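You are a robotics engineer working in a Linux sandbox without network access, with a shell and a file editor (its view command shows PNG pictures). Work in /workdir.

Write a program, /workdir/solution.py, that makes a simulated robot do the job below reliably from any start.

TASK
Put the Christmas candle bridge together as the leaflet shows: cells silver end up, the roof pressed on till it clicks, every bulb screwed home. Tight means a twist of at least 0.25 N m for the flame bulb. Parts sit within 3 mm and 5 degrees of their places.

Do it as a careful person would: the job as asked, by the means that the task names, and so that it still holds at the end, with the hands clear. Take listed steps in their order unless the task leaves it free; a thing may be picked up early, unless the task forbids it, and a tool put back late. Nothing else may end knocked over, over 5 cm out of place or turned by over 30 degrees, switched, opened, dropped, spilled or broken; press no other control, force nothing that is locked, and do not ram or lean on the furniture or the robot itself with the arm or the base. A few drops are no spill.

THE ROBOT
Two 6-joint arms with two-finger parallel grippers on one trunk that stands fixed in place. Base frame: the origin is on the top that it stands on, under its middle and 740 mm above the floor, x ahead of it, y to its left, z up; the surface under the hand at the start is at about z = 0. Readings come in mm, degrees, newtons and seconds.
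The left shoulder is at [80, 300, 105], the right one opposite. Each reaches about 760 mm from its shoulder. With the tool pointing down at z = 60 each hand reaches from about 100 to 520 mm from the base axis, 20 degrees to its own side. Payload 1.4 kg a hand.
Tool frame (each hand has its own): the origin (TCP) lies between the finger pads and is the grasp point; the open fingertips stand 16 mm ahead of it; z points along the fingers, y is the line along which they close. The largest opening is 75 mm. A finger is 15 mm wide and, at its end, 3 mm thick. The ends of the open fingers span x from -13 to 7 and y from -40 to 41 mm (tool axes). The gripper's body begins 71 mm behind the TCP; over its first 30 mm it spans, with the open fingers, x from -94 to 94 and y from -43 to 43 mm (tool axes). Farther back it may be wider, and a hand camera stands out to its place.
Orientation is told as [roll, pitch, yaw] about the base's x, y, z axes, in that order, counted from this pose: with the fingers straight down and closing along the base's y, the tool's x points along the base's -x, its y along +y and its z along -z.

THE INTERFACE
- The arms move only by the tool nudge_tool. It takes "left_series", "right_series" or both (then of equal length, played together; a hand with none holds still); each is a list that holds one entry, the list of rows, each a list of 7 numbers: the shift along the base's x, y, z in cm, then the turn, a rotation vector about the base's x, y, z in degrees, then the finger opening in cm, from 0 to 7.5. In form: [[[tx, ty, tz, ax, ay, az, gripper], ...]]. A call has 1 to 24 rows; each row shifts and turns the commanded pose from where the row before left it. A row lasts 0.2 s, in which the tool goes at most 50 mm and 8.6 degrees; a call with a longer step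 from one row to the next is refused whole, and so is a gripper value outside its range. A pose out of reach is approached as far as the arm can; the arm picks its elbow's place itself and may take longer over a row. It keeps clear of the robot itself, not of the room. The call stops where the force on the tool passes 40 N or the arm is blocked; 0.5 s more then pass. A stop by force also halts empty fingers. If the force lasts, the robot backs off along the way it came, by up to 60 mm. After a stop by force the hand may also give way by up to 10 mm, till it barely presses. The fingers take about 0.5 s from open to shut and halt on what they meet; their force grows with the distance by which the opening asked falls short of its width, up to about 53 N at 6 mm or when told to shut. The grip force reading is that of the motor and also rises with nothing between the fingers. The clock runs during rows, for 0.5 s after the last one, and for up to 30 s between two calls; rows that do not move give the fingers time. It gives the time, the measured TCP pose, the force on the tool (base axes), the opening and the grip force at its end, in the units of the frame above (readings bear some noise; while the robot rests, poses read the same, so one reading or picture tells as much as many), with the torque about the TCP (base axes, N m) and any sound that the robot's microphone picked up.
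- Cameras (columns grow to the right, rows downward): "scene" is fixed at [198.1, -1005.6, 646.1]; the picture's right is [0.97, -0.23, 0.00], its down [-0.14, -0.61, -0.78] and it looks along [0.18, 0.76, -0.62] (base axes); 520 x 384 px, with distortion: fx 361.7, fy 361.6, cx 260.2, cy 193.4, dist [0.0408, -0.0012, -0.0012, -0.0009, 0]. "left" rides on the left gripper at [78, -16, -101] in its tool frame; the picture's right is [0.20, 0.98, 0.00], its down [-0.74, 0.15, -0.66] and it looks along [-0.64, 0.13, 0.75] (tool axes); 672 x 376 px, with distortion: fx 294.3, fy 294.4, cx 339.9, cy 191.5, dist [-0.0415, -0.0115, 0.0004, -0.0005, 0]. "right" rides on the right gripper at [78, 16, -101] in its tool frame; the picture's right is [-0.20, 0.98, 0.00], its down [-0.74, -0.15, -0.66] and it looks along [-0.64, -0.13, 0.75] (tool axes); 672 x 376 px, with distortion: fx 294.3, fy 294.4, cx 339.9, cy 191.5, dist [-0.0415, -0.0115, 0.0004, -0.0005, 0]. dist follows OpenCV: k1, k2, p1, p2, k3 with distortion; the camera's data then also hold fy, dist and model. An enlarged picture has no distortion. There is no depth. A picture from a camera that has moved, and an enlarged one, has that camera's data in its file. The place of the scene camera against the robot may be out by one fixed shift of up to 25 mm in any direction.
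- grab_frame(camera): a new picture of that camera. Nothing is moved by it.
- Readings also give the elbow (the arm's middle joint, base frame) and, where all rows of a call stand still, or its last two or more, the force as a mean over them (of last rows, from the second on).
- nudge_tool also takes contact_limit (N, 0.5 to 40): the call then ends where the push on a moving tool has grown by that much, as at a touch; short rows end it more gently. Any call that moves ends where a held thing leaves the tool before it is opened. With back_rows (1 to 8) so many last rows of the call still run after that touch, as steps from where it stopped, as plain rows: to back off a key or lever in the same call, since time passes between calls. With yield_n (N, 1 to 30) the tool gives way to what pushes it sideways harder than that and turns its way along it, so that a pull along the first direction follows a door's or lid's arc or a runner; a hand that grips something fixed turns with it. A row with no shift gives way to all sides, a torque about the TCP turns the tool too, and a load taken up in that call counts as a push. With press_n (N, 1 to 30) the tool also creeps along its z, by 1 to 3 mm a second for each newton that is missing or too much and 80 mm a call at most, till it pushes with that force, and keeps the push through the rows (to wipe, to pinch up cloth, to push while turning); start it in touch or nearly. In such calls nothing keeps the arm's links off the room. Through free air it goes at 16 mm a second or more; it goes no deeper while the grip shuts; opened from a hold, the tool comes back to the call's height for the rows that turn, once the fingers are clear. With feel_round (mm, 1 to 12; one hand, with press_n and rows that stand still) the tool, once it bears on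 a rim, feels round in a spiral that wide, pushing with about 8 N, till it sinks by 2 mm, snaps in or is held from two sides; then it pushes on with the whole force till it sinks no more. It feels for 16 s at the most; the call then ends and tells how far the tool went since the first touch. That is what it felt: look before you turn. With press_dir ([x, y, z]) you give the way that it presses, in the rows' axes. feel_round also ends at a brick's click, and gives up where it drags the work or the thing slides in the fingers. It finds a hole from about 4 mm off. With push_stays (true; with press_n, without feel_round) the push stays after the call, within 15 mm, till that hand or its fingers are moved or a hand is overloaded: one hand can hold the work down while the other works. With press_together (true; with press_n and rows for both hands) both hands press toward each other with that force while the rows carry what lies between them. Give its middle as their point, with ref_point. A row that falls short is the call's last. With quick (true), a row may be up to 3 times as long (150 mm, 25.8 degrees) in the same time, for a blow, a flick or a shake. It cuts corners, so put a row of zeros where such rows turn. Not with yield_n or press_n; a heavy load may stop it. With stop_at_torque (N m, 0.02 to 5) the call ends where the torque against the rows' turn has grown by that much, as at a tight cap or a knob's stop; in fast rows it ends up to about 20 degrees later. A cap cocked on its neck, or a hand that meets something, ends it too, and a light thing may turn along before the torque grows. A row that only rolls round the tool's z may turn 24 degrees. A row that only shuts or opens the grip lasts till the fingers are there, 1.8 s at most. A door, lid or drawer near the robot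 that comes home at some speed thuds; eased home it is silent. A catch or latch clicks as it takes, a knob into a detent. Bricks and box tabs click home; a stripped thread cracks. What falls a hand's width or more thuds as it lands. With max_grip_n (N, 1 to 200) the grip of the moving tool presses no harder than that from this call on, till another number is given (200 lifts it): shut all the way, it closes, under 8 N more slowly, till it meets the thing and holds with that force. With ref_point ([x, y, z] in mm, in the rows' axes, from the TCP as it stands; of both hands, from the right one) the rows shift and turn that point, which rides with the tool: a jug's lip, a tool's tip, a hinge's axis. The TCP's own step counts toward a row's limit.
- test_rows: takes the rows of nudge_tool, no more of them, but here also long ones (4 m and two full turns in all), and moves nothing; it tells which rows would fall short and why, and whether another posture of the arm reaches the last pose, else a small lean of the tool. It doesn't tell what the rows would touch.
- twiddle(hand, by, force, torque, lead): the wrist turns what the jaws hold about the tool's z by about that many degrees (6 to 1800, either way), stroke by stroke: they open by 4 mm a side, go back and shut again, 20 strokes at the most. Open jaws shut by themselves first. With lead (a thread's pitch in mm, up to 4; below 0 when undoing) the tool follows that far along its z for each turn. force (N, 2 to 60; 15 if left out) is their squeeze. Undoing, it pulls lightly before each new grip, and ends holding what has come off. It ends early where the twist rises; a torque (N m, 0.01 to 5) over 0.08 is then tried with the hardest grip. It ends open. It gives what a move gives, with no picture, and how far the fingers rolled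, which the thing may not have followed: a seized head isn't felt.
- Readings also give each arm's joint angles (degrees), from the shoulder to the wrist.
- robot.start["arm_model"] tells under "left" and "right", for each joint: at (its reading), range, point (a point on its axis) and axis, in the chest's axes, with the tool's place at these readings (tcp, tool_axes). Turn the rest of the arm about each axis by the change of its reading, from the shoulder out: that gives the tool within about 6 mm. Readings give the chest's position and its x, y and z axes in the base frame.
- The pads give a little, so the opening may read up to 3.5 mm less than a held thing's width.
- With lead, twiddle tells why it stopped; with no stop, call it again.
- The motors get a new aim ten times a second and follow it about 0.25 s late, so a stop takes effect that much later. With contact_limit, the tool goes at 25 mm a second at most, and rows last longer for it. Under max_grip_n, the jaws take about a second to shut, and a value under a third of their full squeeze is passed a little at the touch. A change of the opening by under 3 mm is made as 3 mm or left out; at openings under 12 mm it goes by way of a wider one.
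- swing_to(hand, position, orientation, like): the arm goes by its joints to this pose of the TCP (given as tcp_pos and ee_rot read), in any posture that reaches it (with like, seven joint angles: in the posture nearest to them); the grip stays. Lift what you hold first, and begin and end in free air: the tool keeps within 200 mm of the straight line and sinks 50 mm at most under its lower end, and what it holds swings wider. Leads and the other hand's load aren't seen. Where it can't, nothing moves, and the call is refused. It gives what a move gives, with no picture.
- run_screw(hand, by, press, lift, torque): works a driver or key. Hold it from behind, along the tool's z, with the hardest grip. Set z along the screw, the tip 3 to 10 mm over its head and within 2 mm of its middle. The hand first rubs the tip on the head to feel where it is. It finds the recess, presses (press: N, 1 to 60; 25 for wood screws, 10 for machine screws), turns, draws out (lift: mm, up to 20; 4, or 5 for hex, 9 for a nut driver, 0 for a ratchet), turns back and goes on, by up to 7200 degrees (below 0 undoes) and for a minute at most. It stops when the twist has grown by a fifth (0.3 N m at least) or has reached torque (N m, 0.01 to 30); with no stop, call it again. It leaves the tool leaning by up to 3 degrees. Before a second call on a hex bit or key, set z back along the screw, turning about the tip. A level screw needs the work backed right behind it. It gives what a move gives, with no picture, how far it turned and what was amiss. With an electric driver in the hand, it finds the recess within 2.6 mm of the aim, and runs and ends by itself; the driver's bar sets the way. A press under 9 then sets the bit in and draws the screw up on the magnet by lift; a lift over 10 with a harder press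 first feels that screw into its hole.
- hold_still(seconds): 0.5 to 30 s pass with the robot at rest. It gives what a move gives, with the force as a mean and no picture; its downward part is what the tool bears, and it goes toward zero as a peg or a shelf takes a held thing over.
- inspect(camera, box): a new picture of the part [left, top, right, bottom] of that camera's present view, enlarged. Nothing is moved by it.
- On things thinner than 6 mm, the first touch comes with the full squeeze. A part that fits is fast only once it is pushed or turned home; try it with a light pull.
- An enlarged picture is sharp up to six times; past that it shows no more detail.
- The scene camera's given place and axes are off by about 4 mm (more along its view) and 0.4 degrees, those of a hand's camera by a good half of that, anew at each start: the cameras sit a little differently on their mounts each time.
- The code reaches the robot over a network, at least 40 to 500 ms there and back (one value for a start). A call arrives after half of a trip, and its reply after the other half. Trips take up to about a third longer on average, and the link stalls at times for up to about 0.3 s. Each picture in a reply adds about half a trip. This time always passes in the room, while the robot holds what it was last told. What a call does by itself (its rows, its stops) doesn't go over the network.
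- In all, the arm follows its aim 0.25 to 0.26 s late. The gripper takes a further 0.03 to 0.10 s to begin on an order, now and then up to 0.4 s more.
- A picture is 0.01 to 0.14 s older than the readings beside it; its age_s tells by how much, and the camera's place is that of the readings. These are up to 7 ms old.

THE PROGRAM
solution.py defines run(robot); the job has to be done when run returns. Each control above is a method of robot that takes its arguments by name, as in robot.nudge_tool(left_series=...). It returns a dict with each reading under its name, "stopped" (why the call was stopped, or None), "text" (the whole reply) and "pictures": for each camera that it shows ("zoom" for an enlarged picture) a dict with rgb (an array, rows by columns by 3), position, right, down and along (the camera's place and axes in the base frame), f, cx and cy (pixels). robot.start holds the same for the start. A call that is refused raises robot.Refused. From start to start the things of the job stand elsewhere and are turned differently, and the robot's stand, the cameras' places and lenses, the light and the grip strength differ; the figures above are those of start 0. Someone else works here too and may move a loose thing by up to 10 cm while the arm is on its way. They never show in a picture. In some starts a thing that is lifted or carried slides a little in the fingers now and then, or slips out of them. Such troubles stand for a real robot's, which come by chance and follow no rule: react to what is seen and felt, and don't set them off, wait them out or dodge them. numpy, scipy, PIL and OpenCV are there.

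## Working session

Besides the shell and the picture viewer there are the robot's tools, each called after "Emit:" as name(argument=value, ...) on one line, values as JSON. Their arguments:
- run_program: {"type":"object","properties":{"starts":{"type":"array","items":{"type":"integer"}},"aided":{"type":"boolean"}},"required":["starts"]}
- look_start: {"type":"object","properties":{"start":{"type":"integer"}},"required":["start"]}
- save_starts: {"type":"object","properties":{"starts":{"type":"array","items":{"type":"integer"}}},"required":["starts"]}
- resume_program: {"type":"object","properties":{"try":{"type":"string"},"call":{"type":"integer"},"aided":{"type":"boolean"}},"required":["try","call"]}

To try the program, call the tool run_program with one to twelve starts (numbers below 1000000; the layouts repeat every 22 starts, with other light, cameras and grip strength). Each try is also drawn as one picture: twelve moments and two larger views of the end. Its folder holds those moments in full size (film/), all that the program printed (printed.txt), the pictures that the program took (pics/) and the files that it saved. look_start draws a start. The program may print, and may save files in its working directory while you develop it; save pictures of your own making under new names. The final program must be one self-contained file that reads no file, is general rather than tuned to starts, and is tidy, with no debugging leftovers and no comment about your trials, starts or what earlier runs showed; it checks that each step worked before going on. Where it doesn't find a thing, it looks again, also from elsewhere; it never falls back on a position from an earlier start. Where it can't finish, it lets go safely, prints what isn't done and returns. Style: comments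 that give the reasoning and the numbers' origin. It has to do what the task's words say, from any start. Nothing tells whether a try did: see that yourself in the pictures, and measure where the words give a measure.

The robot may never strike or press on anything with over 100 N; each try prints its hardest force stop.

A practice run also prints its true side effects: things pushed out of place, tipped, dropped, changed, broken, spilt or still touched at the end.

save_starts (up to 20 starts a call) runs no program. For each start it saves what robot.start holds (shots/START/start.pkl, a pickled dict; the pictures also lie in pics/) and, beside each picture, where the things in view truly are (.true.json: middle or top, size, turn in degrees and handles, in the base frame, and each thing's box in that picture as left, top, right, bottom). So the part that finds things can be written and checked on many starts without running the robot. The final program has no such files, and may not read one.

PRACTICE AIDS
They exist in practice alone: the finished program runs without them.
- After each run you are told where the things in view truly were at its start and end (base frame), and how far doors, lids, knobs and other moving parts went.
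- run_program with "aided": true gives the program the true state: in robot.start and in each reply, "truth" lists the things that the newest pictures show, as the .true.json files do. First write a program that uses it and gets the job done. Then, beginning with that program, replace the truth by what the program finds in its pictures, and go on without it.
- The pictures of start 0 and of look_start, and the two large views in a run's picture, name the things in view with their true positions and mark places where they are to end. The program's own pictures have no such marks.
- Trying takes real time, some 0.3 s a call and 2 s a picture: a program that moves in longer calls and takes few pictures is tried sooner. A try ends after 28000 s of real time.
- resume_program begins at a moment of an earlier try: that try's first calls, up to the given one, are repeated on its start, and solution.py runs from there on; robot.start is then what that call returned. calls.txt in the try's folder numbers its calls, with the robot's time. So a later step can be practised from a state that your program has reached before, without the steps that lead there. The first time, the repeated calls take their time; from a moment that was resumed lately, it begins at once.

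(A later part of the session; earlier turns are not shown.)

```bash
cd /workdir && cat src/i_plan.py src/j_hand.py
```

```text
# ---------------------------------------------------------------- choosing how to take a part, and where to bring it

class Hold:
    """The ways to take a kind of part across one width, as poses of the tool in the part's axes.

    Each row brings a point of the pads to the part's axis, `height` above its foot; each column is that row on the part
    turned so that it looks the same. `liked` is the lean against the axis at which the hand's camera sees both the
    part's foot and where it goes; a hold without one only serves to move the part on the table."""

    def __init__(self, width, height, rows, force, liked=None, turns=36, cost=0.0):
        self.width, self.point, self.force, self.liked, self.cost = width, height * EZ, force, liked, cost
        self.grips = np.array([pose(self.point, R) @ pose(-np.array(pad, float)) for R, pad in rows])
        self.turns = pose(R=rot(np.outer(np.arange(turns) * 2 * math.pi / turns, EZ)))

    def tools(self, T, grips=None):
        """The tool's poses for the part at T, or at each of a stack of poses."""
        return T[..., None, None, :, :] @ self.turns @ (self.grips if grips is None else grips)[:, None]

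    def awkwardness(self, grips):
        if self.liked is None:
            return np.full(len(grips), np.inf)
        over = np.arctan2(-grips[:, 2, 0], -grips[:, 2, 2]) / DEG - self.liked
        return np.minimum((over / 25) ** 2, 5) + np.clip((over - 20) / 3, 0, 10)  # leaning more, it loses sight of the bridge


def from_above(pad, side=0.0):
    return [(tool_axes(side * DEG, lean * DEG), pad) for lean in np.arange(-30, 51, 5.0)]


def round_about(radius):
    """Rows at all leans, each as deep as lets the fingertip's corners stay 3.2 mm above the table that the part lies on."""
    rows = []
    for lean in np.arange(-140, 141, 5.0):
        lying_lean = abs(abs(lean) - 90) * DEG * (abs(lean) >= 40)
        beyond = (radius - 3.2 - 6 * math.sin(lying_lean)) / math.cos(lying_lean)
        rows.append((tool_axes(0.0, lean * DEG), (0.5, 0, 16 - max(beyond, 3))))
    return rows


def off_centre(shallower):
    """Rows for a bulb in a tight spot, with one finger close to the glass; shallower ones keep slanting jaws off the table."""
    return [(R, pad + y * EY + shallower * np.sign(R[0, 2]) * R[0])
            for R, pad in round_about(10.3) if abs(R[2, 2]) < 0.8 for y in (-3.5, 0, 3.5)]


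END_TO_END = [(rot(EX * side * math.pi / 2) @ rot(EZ * askew * DEG), (x, 0, 12)) for side in (-1, 1)
              for x, askew in ((-3.5, 0), (0, 0), (4, 0), (0, -8), (0, 8))]
# A bulb that lies against something leaves a gap beside its tip, but hard jaws squeeze that cone out, so it is the last resort.
HOLDS = {CELL: [Hold(14, 43, round_about(7), 25, 15), Hold(50, 25, END_TO_END, 10, turns=72, cost=3)],
         # Round the roof's length the jaws open too little to leave it without dragging it off its catch.
         ROOF: [Hold(42.4, 16, from_above((0, 0, 8), 90), 30, 0, turns=2), Hold(68.4, 19, from_above((0, 0, 8)), 30, turns=2, cost=3)],
         DISH: [Hold(41.8, 9, from_above((1, 0, 12.5)), 20, 15)],
         SLEEVE: [Hold(21.6, 45, round_about(10.8), 25, 35), Hold(21.6, 58, from_above((0.5, 0, 13)), 25, 30, cost=2),
                  Hold(61.5, 31, END_TO_END, 10, turns=72, cost=3)],
         BULB: [Hold(20.6, 24, round_about(10.3), 20, 50), Hold(54, 27, END_TO_END, 8, turns=72, cost=3),
                Hold(20, 33, off_centre(3.5), 15, cost=3), Hold(15, 43, off_centre(0), 7, cost=5)]}
SCREWING = Hold(20.6, 24, [(tool_axes(0.0, lean * DEG), (0.5, 0, 9)) for lean in np.arange(0, 46, 5.0)], 34)
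RISE = 35.0  # the hand comes straight down from this high, and leaves so


class Goal:
    """A part's place in the bridge's axes; `depth` is how far it slides onto or into its seat."""

    def __init__(self, name, kind, at, depth):
        self.name, self.kind, self.place, self.depth = name, kind, pose(at), depth
        self.rise = max(depth + 10, RISE)


# In the leaflet's order; the low posts come before the high ones, so that the hand never reaches past a taller candle.
GOALS = ([Goal(f"cell {k + 1}", CELL, hole - 33.8 * EZ, 33.8) for k, hole in enumerate(CELL_HOLES)]
         + [Goal("the roof", ROOF, COTTAGE + (LIP - 5.8) * EZ, 5.8)]
         + [Goal(f"{kind.name} {k + 1}", kind, STEPS[k] + z * EZ, depth)
            for kind, z, depth in ((DISH, 0, POST), (SLEEVE, 3, POST - 3), (BULB, POST - 9, 9)) for k in (0, 4, 1, 3, 2)])


class Planner(Crew):
    """Weighs holds and ways by one cost: 0 is easy, about 10 is barely possible."""
    DETOUR = 3.0  # what it costs to put a part down and take it again

    def __init__(self, robot):
        super().__init__(robot)
        self.mishaps = []  # the tool's poses at which taking a part has failed
        self.dead_ends = 0  # how often no way was found to a part for the present goal

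    def margin(self):
        """The least room round the hand. Where there is no other way it may brush a thing: its model is on the large side."""
        return 0.8 - 0.9 * self.dead_ends

    def effort(self, hand, tools, rise, opening, room=None):
        """The cost of bringing the tool down to each of these poses: joints near their ends, tight spots, and slanting jaws."""
        cost = np.full(tools.shape[:-2], np.inf)
        slant = np.abs(tools[..., 2, 1])
        which = np.nonzero((slant < 0.36 + 0.12 * self.dead_ends) & (tools[..., 2, 2] < 0.3))
        Q = hand.solve(hand.above(tools[which], np.linspace(0, rise, 3)[:, None, None]))
        leeway = hand.leeway(Q).min(0) / DEG
        ok = leeway > 2.5
        which, Q = tuple(i[ok] for i in which), Q[:, ok]
        cost[which] = (np.maximum(14 - leeway[ok], 0) / 6) ** 2 + (slant[which] / 0.12) ** 2
        if ok.any():
            checked = Q if room else Q[:1]
            clear = (room or Room(hand, [])).clearances(checked.reshape(-1, 6), hand_balls(hand.sign, opening))
            clear = clear.reshape(len(checked), ok.sum(), -1).min(0)
            tight = np.maximum(np.r_[np.full(clear.shape[1] - 1, 9.0), 3.0] - clear, 0)
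            cost[which] += np.where(clear.min(1) > self.margin(), ((tight / 4.5) ** 2).sum(1), np.inf)
        return cost

    def fitting(self, hand, hold, goal, grips=None):
        """The cost of fitting the part with each hold, and the tool's poses at the end of it."""
        grips = hold.grips if grips is None else grips
        tools = hold.tools(self.bridge.T @ goal.place, grips)
        return self.effort(hand, tools, goal.rise, hold.width + 8, self.room(hand)) + hold.awkwardness(grips)[:, None], tools

    def poses_of(self, thing, hold, skew=0.0):
        """The poses that a loose part may be taken to have, with its x axis down if it lies.

        With a skew, they are turned on the table: closing fingers turn a light part until it lies along them."""
        T, kind = thing.T, thing.kind
        if kind is not ROOF and T[2, 2] < 0.995:
            T = T @ pose(R=rot(EZ * math.atan2(-T[2, 1], -T[2, 0])))
        T = shifted(T, -min(lowest(kind, T), 0) * EZ)
        poses = [T]
        if kind is SLEEVE and T[2, 2] < 0.5:
            poses.append(turned(T, T[:3, 0] * math.pi, apply(T, kind.centre)))
        if skew:
            poses = [turned(T, EZ * skew * side, apply(T, hold.point)) for T in poses for side in (-1, 1)
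                     if hold.liked is not None and (kind is ROOF or T[2, 2] < 0.5)]
        return np.array(poses).reshape(-1, 4, 4)

    def blockers(self, thing):
        """The loose parts that lie on this one or lean over it."""
        balls = thing.kind.balls_at(thing.T)
        X = balls[:, :3] + np.array([10, 20, 35])[:, None, None] * EZ
        middle = apply(thing.T, thing.kind.centre)
        return [t for kind in PARTS for t in self.loose(kind) if t is not thing and apply(t.T, kind.centre)[2] > middle[2] + 3
                and Obstacles([(t.T @ T, half, r) for T, half, r in kind.prisms]).distances(X, balls[:, 3]).min() < -2.5]

    def free_poses(self, kind, rests, count=90):
        """Ways for a part to lie on bare table in one of these rests, 45 mm from everything else."""
        X = self.grid[np.min([np.linalg.norm(self.grid - hand.foot, axis=1) for hand in self.hands], 0) < 480]
        X = X[(np.abs(apply(inv(self.site), X)[:, :2] - TABLE.mean(0)) < np.ptp(TABLE, axis=0) / 2 - 70).all(1)]
        free = self.room(self.hands[0]).distances(X[:, None], np.zeros(1), 90).min(1)
        X, free = X[free > 45], free[free > 45]
        # Where both arms reach, a part can change hands; such spots are few, so they are drawn more often.
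        odds = (free / 90) ** 2 * (1 + 12 * (np.max([np.linalg.norm(X - hand.foot, axis=1) for hand in self.hands], 0) < 520))
        poses = []
        for x, y, _ in self.rng.choice(X, count, p=odds / odds.sum()):
            rest = rests[self.rng.integers(len(rests))]
            poses.append(on_table(x, y, self.rng.uniform(0, 2 * math.pi)) @ shifted(rest, -apply(rest, kind.centre) * (1, 1, 0)))
        return np.array(poses)

    def way_stations(self, goal, keep=10):
        """Free poses on the table from which the goal can be served at once, and what that costs."""
        poses = self.free_poses(goal.kind, [rest for rest, _ in goal.kind.rests])
        fittings = [(hand, hold, self.fitting(hand, hold, goal)[0].min(1) + hold.cost) for hand in self.hands for hold in HOLDS[goal.kind]]

        def onward(poses, checked):
            costs = [np.full(len(poses), np.inf)]
            for hand, hold, fitting in fittings:
                rows = fitting < fitting.min() + 4
                if rows.any():
                    tools = hold.tools(poses, hold.grips[rows])[:, :, ::1 + 2 * (goal.kind is DISH)]
                    effort = self.effort(hand, tools, RISE, hold.width + 12, self.room(hand) if checked else None)
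                    costs.append((effort.min(2) + fitting[rows]).min(1))
            return np.min(costs, 0)

        rough = onward(poses, False)
        poses = poses[rough < min(rough.min() + 3, 30)][:3 * keep]
        return poses, onward(poses, True)

    def laying(self, hand, hold, stations, grips):
        """The cost of going on by way of each station with each hold, and the tool's poses there."""
        poses, onward = stations
        tools = hold.tools(poses, grips)
        effort = self.effort(hand, shifted(tools, 2.5 * EZ), RISE, hold.width + 10, self.room(hand))  # it may drop the last bit
        return effort + onward[:, None, None] + self.DETOUR, tools

    def takings(self, things, afterwards, skew=0.0):
        """The best way to take one of the things: (cost, hand, thing, hold, the part's pose and the tool's in the thing's axes).

        afterwards(hand, hold, rows) gives the cost of going on with each of these rows of the hold."""
        best = (np.inf,)
        for hand in self.hands:
            for hold in HOLDS[things[0].kind]:
                found = []
                for thing in things:
                    poses = self.poses_of(thing, hold, skew)
                    tools = hold.tools(poses)
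                    opening = min(hold.width + 12 + 25 * skew, 75)
                    found.append((thing, poses, tools, self.effort(hand, tools, RISE, opening, self.room(hand, [thing]))))
                rows = np.any([np.isfinite(effort).any((0, 2)) for *_, effort in found], 0)
                later = np.full(len(rows), np.inf)
                if rows.any():
                    later[rows] = afterwards(hand, hold, rows)
                for thing, poses, tools, effort in found:
                    cost = effort + later[:, None] + hold.cost + (skew / (12 * DEG)) ** 2 + 0.3 * (hand in self.parked)
                    cost += thing.failures
                    for T in self.mishaps:  # so that what failed is tried another way, some 25 degrees or 15 mm off
                        cost += 3 * np.exp(-(((tools - T)[..., :3, :] / (0.6, 0.6, 0.6, 15)) ** 2).sum((-1, -2)))
                    if cost.size and cost.min() < best[0]:
                        k = np.unravel_index(cost.argmin(), cost.shape)
                        best = (cost[k], hand, thing, hold, inv(thing.T) @ poses[k[0]], inv(thing.T) @ tools[k])
        return best

    def choose(self, things, goal, at_once=True):
        """The best way to take one of the things for this goal, at once or by way of the table; and the stations weighed."""
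        best, stations = (np.inf,), None
        if at_once:
            best = self.takings(things, lambda hand, hold, rows: self.fitting(hand, hold, goal, hold.grips[rows])[0].min(1))
        for skew in np.radians([0, 12, 22, 32]):
            if best[0] < self.DETOUR + 2 + (skew / (12 * DEG)) ** 2:
                break
            stations = stations or self.way_stations(goal)
            other = self.takings(things, lambda hand, hold, rows: self.laying(hand, hold, stations, hold.grips[rows])[0]
                                 .min((0, 2), initial=np.inf), skew)
            best = min(best, other, key=lambda plan: plan[0])
        return best, stations

    def strokes(self, bulb, rise):
        """How to turn a bulb that stands in its socket: the hand, the row of SCREWING, its first column and the stroke's angle.

        Over the higher posts the fingers cannot point straight down, so the leaning hand goes round the bulb."""
        best = (np.inf,)
        for hand in self.hands:
            effort = worst = self.effort(hand, SCREWING.tools(self.where(bulb)), rise, SCREWING.width + 10, self.room(hand, [bulb]))
            for count in range(1, 16):
                worst = np.maximum(worst, np.roll(effort, count, 1))
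                cost = 0.5 * worst + 40 / count + 0.3 * np.arange(len(effort))[:, None] + (hand in self.parked)
                cost += bulb.failures * self.rng.random(cost.shape)
                if cost.min() < best[0]:
                    best = (cost.min(), hand, *np.unravel_index(cost.argmin(), cost.shape), count * 10 * DEG)
        if len(best) == 1:
            raise Trouble("neither hand can turn the bulb")
        return best[1:]


# ---------------------------------------------------------------- taking a part and putting it down

def in_axes(cov, R):
    """The covariance of a pose, told in axes in which its present axes are R."""
    B = np.kron(np.eye(2), R)
    return B @ cov @ B.T


def sliding(thing, shift, turn, across=0.35):
    """The covariance of a held part's pose after it has slid and turned along the pads by about so much, and less across."""
    arm = -thing.grip[:3, :3] @ thing.hold.point
    turns = np.array([EX * across, EY, EZ * across]) * turn * DEG
    if thing.kind is not ROOF:
        turns = turns - np.outer(turns @ thing.grip[:3, 2], thing.grip[:3, 2])
    steps = np.vstack([np.c_[np.diag([shift, across * shift, shift]), np.zeros((3, 3))], np.c_[cross(turns, arm), turns]])
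    return steps.T @ steps + spread(0.01, 0.01)


class Handler(Planner):
    """Takes parts, watches them in the hand, and lets them go."""
    SHORT = 7.0  # a long move dips by some millimetres before it ends, so it stops this far above anything that it could catch on

    def straight(self, hand, *goals):
        """Move the tool along straight lines through these poses."""
        Q = np.vstack([hand.line(a, b) for a, b in zip((hand.tool(), *goals), goals)])
        if hand.leeway(Q).min() < min(hand.leeway(hand.q), 0):
            raise Trouble("the way is out of reach")
        self.parked.discard(hand)
        stop = hand.follow(Q, 30)
        if stop:
            raise Trouble(f"the {hand.hand} hand was stopped: {stop}")

    def lift(self, hand, height=RISE):
        """Go straight up by this much; from where a joint is at its end, the shoulder alone does the rest."""
        goal = shifted(hand.tool(), height * EZ)
        Q = hand.line(hand.tool(), goal, 3)
        Q = np.vstack([hand.q, Q[np.cumprod(hand.leeway(Q) > min(hand.leeway(hand.q), 0.7 * DEG)) > 0]])
        T = hand.tool(Q[-1])
        hand.follow(np.vstack([Q, Q[-1] + hand.swing(T, goal[2, 3] - T[2, 3])[0]]), 30)

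    def close_up(self, hand, thing):
        return self.enlarged(hand, apply(self.where(thing), thing.kind.centre), thing.kind.radius + 6)

    def peer(self, hand, thing):
        """Look closely at a loose thing. True if it is there."""
        pic = self.close_up(hand, thing)
        found = self.track(hand, pic, thing)
        if not found and thing.kind is BULB:  # from afar its two ends are easily taken for each other
            self.admit(hand, pic, [(BULB, turned(thing.T, EZ * math.pi, apply(thing.T, 26 * EZ)))], [thing])
        return bool(found)

    def holds(self, hand, hold):
        """Whether the fingers stand as far apart as on a part; the pads give by up to 3.5 mm."""
        return -5 < hand.reading("finger_gap") - hold.width < 3

    def without_bridge(self, pic):
        """The picture with the edges of the bridge and its parts struck out, lest a held part's edges be fitted to them."""
        view = copy.copy(pic)
        view.covered = pic.covered.copy()
        radius = max(2, round(0.6 * pic.scale(pic.T[:3, 3] + 150 * pic.T[:3, 2])))
        for thing in [self.bridge, *self.placed()]:
            for u, v in edge_points(pic, thing.kind.on_bridge, self.where(thing), self.others(pic, thing), radius)[1]:
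                cv2.circle(view.covered, (round(u), round(v)), radius, 1, -1)
        return view

    def watch(self, hand, pic):
        """Fit the part in the hand; it is taken to have slid only if the picture bears that out clearly. True if it was found."""
        thing, tool, pic = hand.load, hand.tool(), self.without_bridge(pic)
        best, across = None, 0.04 if thing.kind in (CELL, SLEEVE) else 0.35  # a straight wall stays flat on the pads
        # The two edges of a rim are easily taken for each other, so the fit is also begun again from tipped poses.
        for shift, turn, tip, enough in ((0.15, 0.4, 0, 1), (2.5, 6, 0, 1), (6, 16, 0, 0.8), (2.5, 6, 4, 0.9), (2.5, 6, -4, 0.9)):
            if best is None or best[0].share < enough:
                S = in_axes(thing.grip_doubt + sliding(thing, shift, turn, across if shift > 1 else 0.35), tool[:3, :3])
                if tip:
                    near = apply(best[0].T, thing.kind.centre) + tool[:3, 0] * thing.hold.width / 2
                    fit = self.fit(pic, thing, S, turned(best[0].T, tool[:3, 1] * tip * DEG, near), widest=5)
                else:
                    fit = self.fit(pic, thing, S)
                if best is None or fit.share > best[0].share + 0.08 and fit.hits > best[0].hits + 5:
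                    best = fit, S
        fit, S = best
        if fit.hits < 12 or fit.share < 0.55:
            return False
        thing.grip = inv(tool) @ fit.T
        thing.grip_doubt = in_axes(np.linalg.inv(np.linalg.inv(S) + fit.info), tool[:3, :3].T)
        return True

    def check_load(self, hand):
        if hand.reading("finger_gap") < 3:
            raise Trouble(f"the {hand.load.kind.name} has left the fingers")

    def take(self, hand, thing, hold, part, tool):
        """Pick a thing up; `part` and `tool` are the poses, in its axes, that it and the tool have once the fingers are shut."""
        self.use(hand)
        skew = angle(part[:3, 2] * np.sign(part[2, 2]), EZ) if thing.kind is not ROOF else abs(yaw_of(part))
        hand.opening = min(hold.width + 12 + 25 * skew, 75)
        before = thing.T
        self.mishaps.append(before @ tool)  # until it has worked
        self.go(hand, hand.solve(hand.above(before @ tool, RISE)))
        seen = thing in self.look(hand)
        seen = thing in self.things and (self.peer(hand, thing) or seen)
        if not seen or thing not in self.things or norm(gap(before, thing.T)[:3]) > 8:
            raise Trouble(f"the {thing.kind.name} is not where it was")
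        above, near, around = (hand.above(thing.T @ tool, z) for z in (RISE, self.SHORT, 1))
        if not self.room(hand, [thing]).clearance(hand.line(above, around), hand.balls()).min() > self.margin() - 1.1:
            raise Trouble(f"the way down to the {thing.kind.name} is not free")
        try:
            self.straight(hand, above, near)
            self.peer(hand, thing)
            hand.settle(thing.T @ tool, 1.2)
        except Trouble:
            # Beside its own feet the robot may refuse the last millimetres; the pads may reach the part all the same.
            miss = gap(hand.tool(), thing.T @ tool)
            if not (hand.barred and norm(miss[:2]) < 5 and abs(miss[2]) < 13):
                raise
        hand.set_opening(0, hold.force)
        if not self.holds(hand, hold):
            self.belief.loosen(thing, 0.02 * first_doubt(thing.kind, thing.T))
            raise Trouble(f"the fingers did not close on the {thing.kind.name}")
        grip = inv(hand.tool()) @ thing.T @ part
        # The pads bring the part to their middle and turn it until it lies along them.
        point = apply(grip, hold.point)
        if hold.liked is not None:
            line = grip[:3, :3] @ (inv(part) @ tool)[:3, 1] if thing.kind is ROOF else EY - grip[:3, 2] * grip[1, 2]
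            grip = turned(grip, rotvec(turn_between(unit(line), EY)), point)
        self.belief.remove(thing)
        thing.holder, thing.hold, thing.grip, hand.load = hand, hold, shifted(grip, -point[1] * EY), thing
        thing.grip_doubt = sliding(thing, 1.0, 3)
        self.lift(hand)
        self.check_load(hand)
        if not self.watch(hand, self.close_up(hand, thing)):
            raise Trouble(f"the {thing.kind.name} does not sit in the fingers as it should")
        self.mishaps.pop()

    def set_free(self, thing, T, shift, turn):
        """The thing is loose again, at about T."""
        if thing.holder:
            thing.holder.load = None
        thing.T, thing.holder, thing.place, thing.misses = T, None, None, 0
        self.belief.add(thing, spread(shift, (turn, turn, turn if thing.kind is ROOF else 0.01), T[:3, :3]))

    def lay(self, hand, tool):
        """Put the part down on the table, where the tool has about this pose."""
        thing = hand.load
        self.go(hand, hand.solve(hand.above(tool, RISE)))
        self.check_load(hand)
        self.look(hand)
        margin = self.SHORT if self.watch(hand, self.close_up(hand, thing)) else 20
        balls = thing.kind.balls_at(tool @ thing.grip)
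        if self.room(hand).distances(balls[None, :, :3], balls[:, 3]).min() < 5:
            raise Trouble("the spot is no longer free")
        balls = hand_balls(hand.sign, thing.hold.width)
        low = min(lowest(thing.kind, tool @ thing.grip), (apply(tool, balls[:, :3])[:, 2] - balls[:, 3]).min())
        self.straight(hand, shifted(tool, (margin - low) * EZ))
        hand.press(3, int(margin))
        hand.set_opening(min(hand.reading("finger_gap") + 11, 75))
        self.set_free(thing, self.where(thing), 2.5, 4)
        self.lift(hand)
        self.look(hand)

    def put_aside(self, hand):
        """Put the part down on any free spot: in one of its rests if the hand can do that, else tilted as it is."""
        thing = hand.load
        T = self.where(thing)
        for drop in (0, 0, 5, 10, 20):
            poses = self.free_poses(thing.kind, [rest for rest, _ in thing.kind.rests] + [shifted(T, -lowest(thing.kind, T) * EZ)])
            tilted = np.min([np.abs(poses[:, 2, 2] - rest[2, 2]) for rest, _ in thing.kind.rests], 0) > 1e-6
            far = np.linalg.norm(poses[:, :3, 3] - T[:3, 3], axis=1) / 300
            cost, tools = self.laying(hand, thing.hold, (shifted(poses, drop * EZ), far + 8 * tilted), inv(thing.grip)[None])
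            if cost.min() < np.inf:
                return self.lay(hand, tools[np.unravel_index(cost.argmin(), cost.shape)])
        raise Trouble(f"there is no spot for the {thing.kind.name}")
```

```bash
cd /workdir && cat src/k_fit.py src/l_job.py src/z_run.txt
```

```text
# ---------------------------------------------------------------- fitting a part to the bridge

class Fitter(Handler):
    """Parts have 0.7 mm of play and a move scatters by half of that, so each is lined up by sight and set down softly."""
    HOVER = 3.5
    TIGHT = 0.4  # N m: the 0.25 asked for, and what the reading may be off by

    def __init__(self, robot):
        super().__init__(robot)
        self.parts = {}  # for each goal, the thing that has been left on or in its seat

    def offset(self, hand, goal):
        """The held part's pose in the axes of its place."""
        return inv(self.bridge.T @ goal.place) @ self.where(hand.load)

    def engaged(self, hand, goal):
        """Whether the held part is some way onto or into its seat."""
        x, y, z = self.offset(hand, goal)[:3, 3]
        return math.hypot(x, y) < 5 and z < goal.depth - 2.8

    def clicked(self):
        """Whether the roof's catch holds. It goes only a millimetre, too little to see, but snaps as it takes and pops as it parts."""
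        heard = " ".join(self.sounds)
        return max(heard.rfind("snap"), heard.rfind("click")) > heard.rfind("pop")

    def jolt(self):
        """The bridge stands loose, so a touch may have moved it a little."""
        self.belief.loosen(self.bridge, spread((0.7, 0.7, 0), (0, 0, 0.2)))

    def view(self, hand, X, size):
        """An enlarged picture round the points X, fitted to the bridge, so that the arm's errors drop out of what it shows."""
        seen = True
        for again in (False, True):
            pic = self.enlarged(hand, X, size)
            H, S = self.belief.seen_from(hand, self.bridge)
            fit = self.fit(pic, self.bridge, S)
            if fit.hits >= 10 and fit.share >= 0.55:
                self.belief.absorb(H, S, gap(self.bridge.T, fit.T), fit.info)
                pic.T = hand.eye()
                return pic
            if fit.total < 60:  # too little of it shows to tell
                break
            if not again:
                self.belief.loosen(self.bridge, spread((4, 4, 0), (0, 0, 1)))
                seen = self.bridge in self.look(hand)
        if not seen:
            raise Trouble("the bridge is not where it was")
        return pic

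    def sight(self, hand, goal, may_hide=False):
        """Measure the held part and its seat in one picture. Unless the seat may hide it, the part has to be found."""
        thing = hand.load
        self.check_load(hand)
        X = [apply(self.bridge.T @ goal.place, goal.depth * EZ), apply(self.where(thing), thing.kind.centre)]
        if not self.watch(hand, self.view(hand, X, thing.kind.radius + 2)) and not may_hide:
            raise Trouble(f"the {thing.kind.name} has shifted in the fingers")

    def approach(self, hand, goal):
        """Bring the part over its seat; if it has slid in the fingers on the way, the hand takes another posture."""
        thing = hand.load
        for _ in range(3):
            grip = thing.grip
            cost, tools = self.fitting(hand, thing.hold, goal, inv(grip)[None])
            if not cost.min() < 40:
                break
            self.go(hand, hand.solve(shifted(tools[0, cost[0].argmin()], goal.rise * EZ)))
            self.check_load(hand)
            bridge = self.bridge.T
            self.look(hand)
            self.sight(hand, goal)
            slid, pushed = gap(grip, thing.grip), gap(bridge, self.bridge.T)
            if norm(slid[:3]) < 3 and norm(slid[3:]) < 4 * DEG and norm(pushed[:3]) < 8:
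                return
        raise Trouble(f"the {thing.kind.name} cannot be fitted as it is held")

    def line_up(self, hand, goal, bias):
        """Bring the part just above its seat: upright, and so that the shoulder's turn lands it within half a millimetre.

        It is taken to be `bias` away from where it looks to be. Returns its pose."""
        for k in range(9):
            T = shifted(self.where(hand.load), bias)
            mouth = self.bridge.T @ goal.place @ pose(goal.depth * EZ)
            period = math.pi if goal.kind is ROOF else 1e-6
            mouth = mouth @ pose(R=rot(EZ * period * round(yaw_of(inv(mouth) @ T) / period)))
            height = T[2, 3] - mouth[2, 3]
            landing, hover = gap(hand.swing(T, -height)[1], mouth), hand.swing(mouth, self.HOVER)[1]
            upright = norm(landing[3:]) < (1.8 + 0.3 * k) * DEG
            if k == 8 or upright and norm(landing[:2]) < 0.45 + 0.05 * k and 0.5 < height < 2 * self.HOVER:
                return T
            if not upright or norm(gap(T, hover)[:3]) > 10:
                self.straight(hand, hand.swing(mouth, self.SHORT + 1)[1] @ inv(T) @ hand.tool())
            else:
                hand.shift(T[:3, 3], gap(T, hover)[:3])
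            self.sight(hand, goal)

    def lower(self, hand, goal, T):
        """Swing the part down from its pose T until it is 4 mm past the seat's mouth, or the hand feels it stand on something.

        Returns how far down it was told to go, and whether it stands."""
        free, told = max(hand.reading("ft_force")[2], 0), 0.0
        for drop in (T[2, 3] - apply(self.bridge.T @ goal.place, goal.depth * EZ)[2] + 2.5, 2.5, 2.5):
            hand.turn_joints(hand.swing(T, -drop)[0])
            told, stands = told + drop, hand.reading("ft_force")[2] > free + 4
            if stands or self.offset(hand, goal)[2, 3] < goal.depth - 4:
                break
        self.jolt()
        if stands or goal.kind not in (CELL, SLEEVE):  # these two sit firmly in the fingers; the others may have tipped unfelt
            self.sight(hand, goal, may_hide=goal.kind is not BULB)
        return told, stands

    def push(self, hand, goal, force):
        left = self.offset(hand, goal)[2, 3]
        hand.press(force, int(np.clip(3.5 * left / force + 4, 4, 24)))
        self.jolt()
        self.sight(hand, goal, may_hide=True)

    def thread(self, hand, goal):
        """Bring the held part to its seat, and onto or into it. If it lands on the rim, it is tried again a little to one side."""
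        thing = hand.load
        self.approach(hand, goal)
        # A picture tells least about how far away a part is, so the tries differ mostly in that. Once it has stood on the rim,
        # its true height is known, and with it how far it is off along the line of sight. Blur makes wide parts look farther.
        errors = [-0.5 * (goal.kind in (DISH, SLEEVE))]
        for away, aside in ((0, 0), (0, 0), (0, 0), (0.8, 0), (-0.8, 0), (0, 0.6), (0, -0.6), (1.6, 0), (-1.6, 0)):
            ray = self.where(thing)[:3, 3] - hand.eye()[:3, 3]
            ahead, slope = unit(ray * (1, 1, 0)), -ray[2] / norm(ray[:2])
            bias = (np.median(errors[-3:]) + away) * ahead + aside * cross(EZ, ahead)
            told, stands = self.lower(hand, goal, self.line_up(hand, goal, bias))
            if self.engaged(hand, goal) and goal.depth < 10:
                return
            if self.engaged(hand, goal):
                self.push(hand, goal, 8)
                x, y, z = self.offset(hand, goal)[:3, 3]
                if math.hypot(x, y) > 10:
                    raise Trouble(f"the {thing.kind.name} has gone down beside its place")
                if z < goal.depth - 7:
                    return
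                self.lift(hand, 14)
            else:
                T = self.offset(hand, goal)
                if stands and slope > 0.4 and goal.kind in (CELL, DISH, SLEEVE):
                    height = T[2, 3] + 7.5 * angle(T[:3, 2], EZ) + 0.3 - goal.depth  # of the edge that it stands on
                    errors.append(np.clip(height / slope, -3, 3))
                hand.turn_joints(hand.swing(self.where(thing), told + 2)[0])  # friction takes 2 mm at the turn
            self.sight(hand, goal)
        raise Trouble(f"the {thing.kind.name} does not go in")

    def push_home(self, hand, goal):
        """Push ever harder, up to what the firmest push fit takes, until the part is down or, for the roof, has clicked."""
        hardest = 0
        for force in (8, 14) + (20, 25, 30) * (goal.kind in (CELL, ROOF)):
            if self.clicked() if goal.kind is ROOF else self.offset(hand, goal)[2, 3] < 1.8:
                break
            if force > 10:
                hand.set_opening(0, 2.2 * force)
            self.push(hand, goal, force)
            hardest = force
        if hardest > 10:
            hand.press(2)  # or the hand would sink as it opens

    def examine(self, hand, goal, heights):
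        """Look for a part on or in the seat, near these heights over its place. Returns its pose in the place's axes, or None."""
        kind, seat = goal.kind, self.bridge.T @ goal.place
        pic = self.view(hand, apply(seat, kind.centre + np.outer([min(heights), max(heights)], EZ)), kind.radius + 14)
        things, self.things = self.things, [t for t in self.things if t is not self.parts[goal]]
        found, best = None, 0.55
        for height in heights:
            trial = Thing(kind, self.bridge.T @ goal.place @ pose(height * EZ))
            fit = self.fit(pic, trial, spread((0.7, 0.7, 2.5), (3, 3, 1)), pieces=kind.on_bridge)
            T = inv(self.bridge.T @ goal.place) @ fit.T
            if kind is SLEEVE:  # a bare post has much the outline of a sleeve, but it is black
                there = norm(T[:2, 3]) < 2.5 and self.colours(pic, trial, fit.T, "light")[0] > 0.7
            else:
                there = norm(T[:2, 3]) < 5 and (fit.hits >= 40 and fit.share > 0.8 or self.colours(pic, trial, fit.T)[0] > 0.5)
            if there and fit.hits >= 20 and fit.share > best:
                found, best = T, fit.share + 0.1
        self.things = things
        return found

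    def let_go(self, hand, goal):
        """Leave the part at its seat, and see how it sits there: in its place, a bulb ready to be turned, or still loose.

        Before it is given up as gone, it is sought all along the seat and from other sides."""
        thing, height = hand.load, np.clip(self.offset(hand, goal)[2, 3], 0, goal.depth)
        self.parts[goal], thing.place, thing.holder, hand.load = thing, shifted(goal.place, height * EZ), None, None
        heights, found = [height] if goal.kind is BULB or height < 3 else [0, height], None
        hand.set_opening(min(thing.hold.width + 8, 75))
        self.lift(hand)
        for k in range(4):
            with contextlib.suppress(Trouble):
                if k > 1:
                    self.look_at(hand, apply(self.where(thing), goal.kind.centre))
                found = self.examine(hand, goal, np.arange(0, goal.depth + 3, 4.5) if k else heights)
            if found is not None:
                break
        if found is None:
            self.forget(self.parts.pop(goal))
        elif found[2, 3] < (6.5 if goal.kind is BULB else 2.6) and angle(found[:3, 2], EZ) < (10 if goal.kind is BULB else 5) * DEG:
            thing.place = shifted(goal.place, found[2, 3] * EZ * (goal.kind is BULB))
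        else:
            self.set_free(thing, self.bridge.T @ goal.place @ found, 1.5, 2)

    def seated(self, goal):
        return goal in self.parts and self.parts[goal].place is not None

    def screw(self, goal):
        """Turn a bulb that stands in its socket until it is tight.

        The torque is limited by the grip: the pads slip on the glass at about 0.017 N m for each newton."""
        bulb, rise = self.parts[goal], 22.0
        hand, row, column, stroke = self.strokes(bulb, rise)

        def around(turn=0.0):
            T = self.where(bulb)
            return turned(SCREWING.tools(T)[row, column], -EZ * turn, T[:3, 3])

        def gauge():
            self.jolt()
            found = self.examine(hand, goal, [(inv(goal.place) @ bulb.place)[2, 3]])
            if found is not None:
                bulb.place = shifted(goal.place, found[2, 3] * EZ)
            return (inv(goal.place) @ bulb.place)[2, 3]

        self.use(hand)
        hand.opening = 42
        self.go(hand, hand.solve(shifted(around(), rise * EZ)))
        self.look(hand)
        height = gauge()
        self.straight(hand, around())
        force, running, turned_by = SCREWING.force, [0.05], 0.0
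        while turned_by < 5 * 2 * math.pi:
            parts = 1 if height > 1.5 else math.ceil(stroke / (50 * DEG))  # near home it is felt more often
            hand.settle(around(), 1.4)
            hand.set_opening(0, force)
            if not self.holds(hand, SCREWING):
                raise Trouble("the fingers did not close on the bulb")
            axis, torques = apply(hand.tool() @ inv(SCREWING.grips[row]), 0 * EZ), []
            hand.lean_on(6)  # this makes the thread take, and holds the loose bridge down against the twist
            # The joints' friction is in the reading too; the free turns tell how much of it.
            while len(torques) < parts and sum(t > 0.15 for t in torques) < 2 and max(torques, default=0) <= self.TIGHT:
                torques.append(hand.twist(axis, -stroke / parts) - np.median(running))
            running += [t + np.median(running) for t in torques if t < 0.15]
            turn = stroke * len(torques) / parts
            turned_by += turn
            hand.lean_on(-6)
            hand.set_opening(SCREWING.width + 10)
            height = gauge()
            if max(torques) > self.TIGHT:
                if height > 2.6:
                    raise Trouble("the bulb jams before it is home")
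                hand.set_opening(42, rows=1)
                self.lift(hand)
                return
            force += 9 * (sum(t > 0.15 for t in torques) > 1)
            self.straight(hand, *(around(turn * s) for s in np.linspace(1, 0, 16)[1:]))
        raise Trouble("the bulb does not come tight")


# ---------------------------------------------------------------- the job

class Job(Fitter):
    """Works through the goals. Whatever goes wrong, it frees its hands, looks at how things stand, and goes on from there."""

    def __init__(self, robot):
        super().__init__(robot)
        self.done, self.wanted = set(), None
        # An odd picture or posture may also leave a sum without an answer; that is dealt with like any other trouble.
        self.faults = (Trouble, robot.Refused, ArithmeticError, ValueError, IndexError, cv2.error)

    def open_goals(self):
        return [goal for goal in GOALS if goal not in self.done or goal.kind is ROOF and not self.clicked()]

    def plan(self, goal):
        """What to take next and how: a part for this goal, or else one that lies on or close beside such a part."""
        if not self.loose(goal.kind):
            self.wants = np.ones(len(self.grid))
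            self.search(most=25)
        things = [t for t in self.loose(goal.kind) if t is self.parts.get(goal)] or self.loose(goal.kind)
        free = [t for t in things if not self.blockers(t)]
        if free:
            taking, stations = self.choose(free, goal)
            if taking[0] < np.inf:
                return taking[1:], stations

        def apart(other):
            return min(norm(apply(other.T, other.kind.centre) - apply(t.T, t.kind.centre)) for t in things)

        beside = sorted((t for kind in PARTS for t in self.loose(kind) if things and 0 < apart(t) < 80), key=apart)
        for other in [b for t in things for b in self.blockers(t)] + beside:
            if not self.blockers(other):
                taking, stations = self.choose([other], [g for g in GOALS if g.kind is other.kind][-1], at_once=False)
                if taking[0] < np.inf:
                    return taking[1:], stations
        self.dead_ends += 1
        for thing in things:  # it may only seem so because it was seen from afar
            X = apply(thing.T, thing.kind.centre)
            hand = min(self.hands, key=lambda h: norm(X - h.foot))
            self.look_at(hand, X)
            if thing in self.things:
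                self.peer(hand, thing)
        raise Trouble(f"no {goal.kind.name} can be reached")

    def fetch(self, goal):
        """Take a part so that it can be fitted, by way of the table if need be. Returns the hand that holds it."""
        for _ in range(8):
            (hand, thing, hold, part, tool), stations = self.plan(goal)
            self.wanted = thing
            self.take(hand, thing, hold, part, tool)
            self.parts.pop(goal, None)
            grips = inv(thing.grip)[None]
            at_once = self.fitting(hand, hold, goal, grips)[0].min() if thing.kind is goal.kind else np.inf
            if self.engaged(hand, goal) or stations is None and at_once < 10:
                return hand
            cost, tools = self.laying(hand, hold, stations or self.way_stations(goal), grips)
            if at_once < cost.min(initial=40):
                return hand
            if cost.min(initial=np.inf) < np.inf:
                self.lay(hand, tools[np.unravel_index(cost.argmin(), cost.shape)])
            else:
                self.put_aside(hand)
        raise Trouble(f"no good hold on a {goal.kind.name}")

    def attempt(self, goal):
        """One go at a goal, from whatever state the last one has left."""
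        if goal.kind is ROOF and self.seated(goal) and not self.clicked():
            self.set_free(self.parts[goal], self.where(self.parts[goal]), 1.5, 2)
        if not self.seated(goal):
            hand = self.fetch(goal)
            if not self.engaged(hand, goal):
                self.thread(hand, goal)
            if goal.kind is not BULB:
                self.push_home(hand, goal)
            self.let_go(hand, goal)
            if not self.seated(goal):
                raise Trouble("it does not sit in its place")
        if goal.kind is ROOF and not self.clicked():
            raise Trouble("its catch does not hold")
        if goal.kind is BULB:
            self.wanted = self.parts[goal]
            self.screw(goal)

    def free(self, hand, goal):
        """Bring a hand up out of the work, and put down what it holds. A part that has left it may have fallen into its seat."""
        thing, opening = hand.load, hand.reading("finger_gap")
        if thing is None:
            if hand.opening == 0 and opening > 3:
                hand.set_opening(min(opening + 11, 75))
            self.lift(hand, RISE * (hand.tool()[2, 3] < 200))
            return
        x, y, z = self.offset(hand, goal)[:3, 3]
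        at_seat = thing.kind is goal.kind and math.hypot(x, y) < 15
        if opening > 3:
            self.lift(hand, max(goal.rise - z, 10) if at_seat else RISE)
            self.put_aside(hand)
        elif at_seat:
            self.let_go(hand, goal)
        else:
            hand.load = None
            self.forget(thing)

    def recover(self, goal):
        """After a trouble. A part that has thwarted three tries is perhaps not what or where it seems, and is sought anew."""
        thing, self.wanted = self.wanted, None
        if thing:
            thing.failures += 1
        for hand in [h for h in self.hands if h not in self.parked]:
            spot = hand.tool()[:3, 3]
            self.free(hand, goal)
            if thing and thing.failures >= 3 and thing.place is None and thing not in self.parts.values():
                self.forget(thing)
            self.search(spot, least=1, most=6)

    def achieve(self, goal):
        """Go at a goal until it is met; false after twelve goes, or when even the most daring ways lead nowhere."""
        troubled, self.dead_ends = False, 0
        for _ in range(12):
            if self.dead_ends > 4:
                break
            try:
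                if troubled:
                    self.recover(goal)
                self.attempt(goal)
                return True
            except self.faults as why:
                print(f"{goal.name}: {why}")
                troubled = True
        return False

    def work(self):
        self.survey()
        while self.open_goals():
            goal = self.open_goals()[0]
            if not self.achieve(goal):
                break
            self.done.add(goal)

    def leave(self):
        """Put down whatever is held, and take the hands away."""
        for hand in self.hands:
            for _ in range(3):
                with contextlib.suppress(*self.faults):
                    if self.open_goals() and self.grid is not None and hand not in self.parked:
                        self.free(hand, self.open_goals()[0])
                    if hand.parking is not None:
                        self.park(hand)
                    break


def run(robot):
    job = Job(robot)
    try:
        job.work()
    except job.faults as why:
        print(why)
    job.leave()
    left = [goal.name for goal in job.open_goals()]
    print("Not done: " + ", ".join(left) if left else "The candle bridge is put together.")
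```

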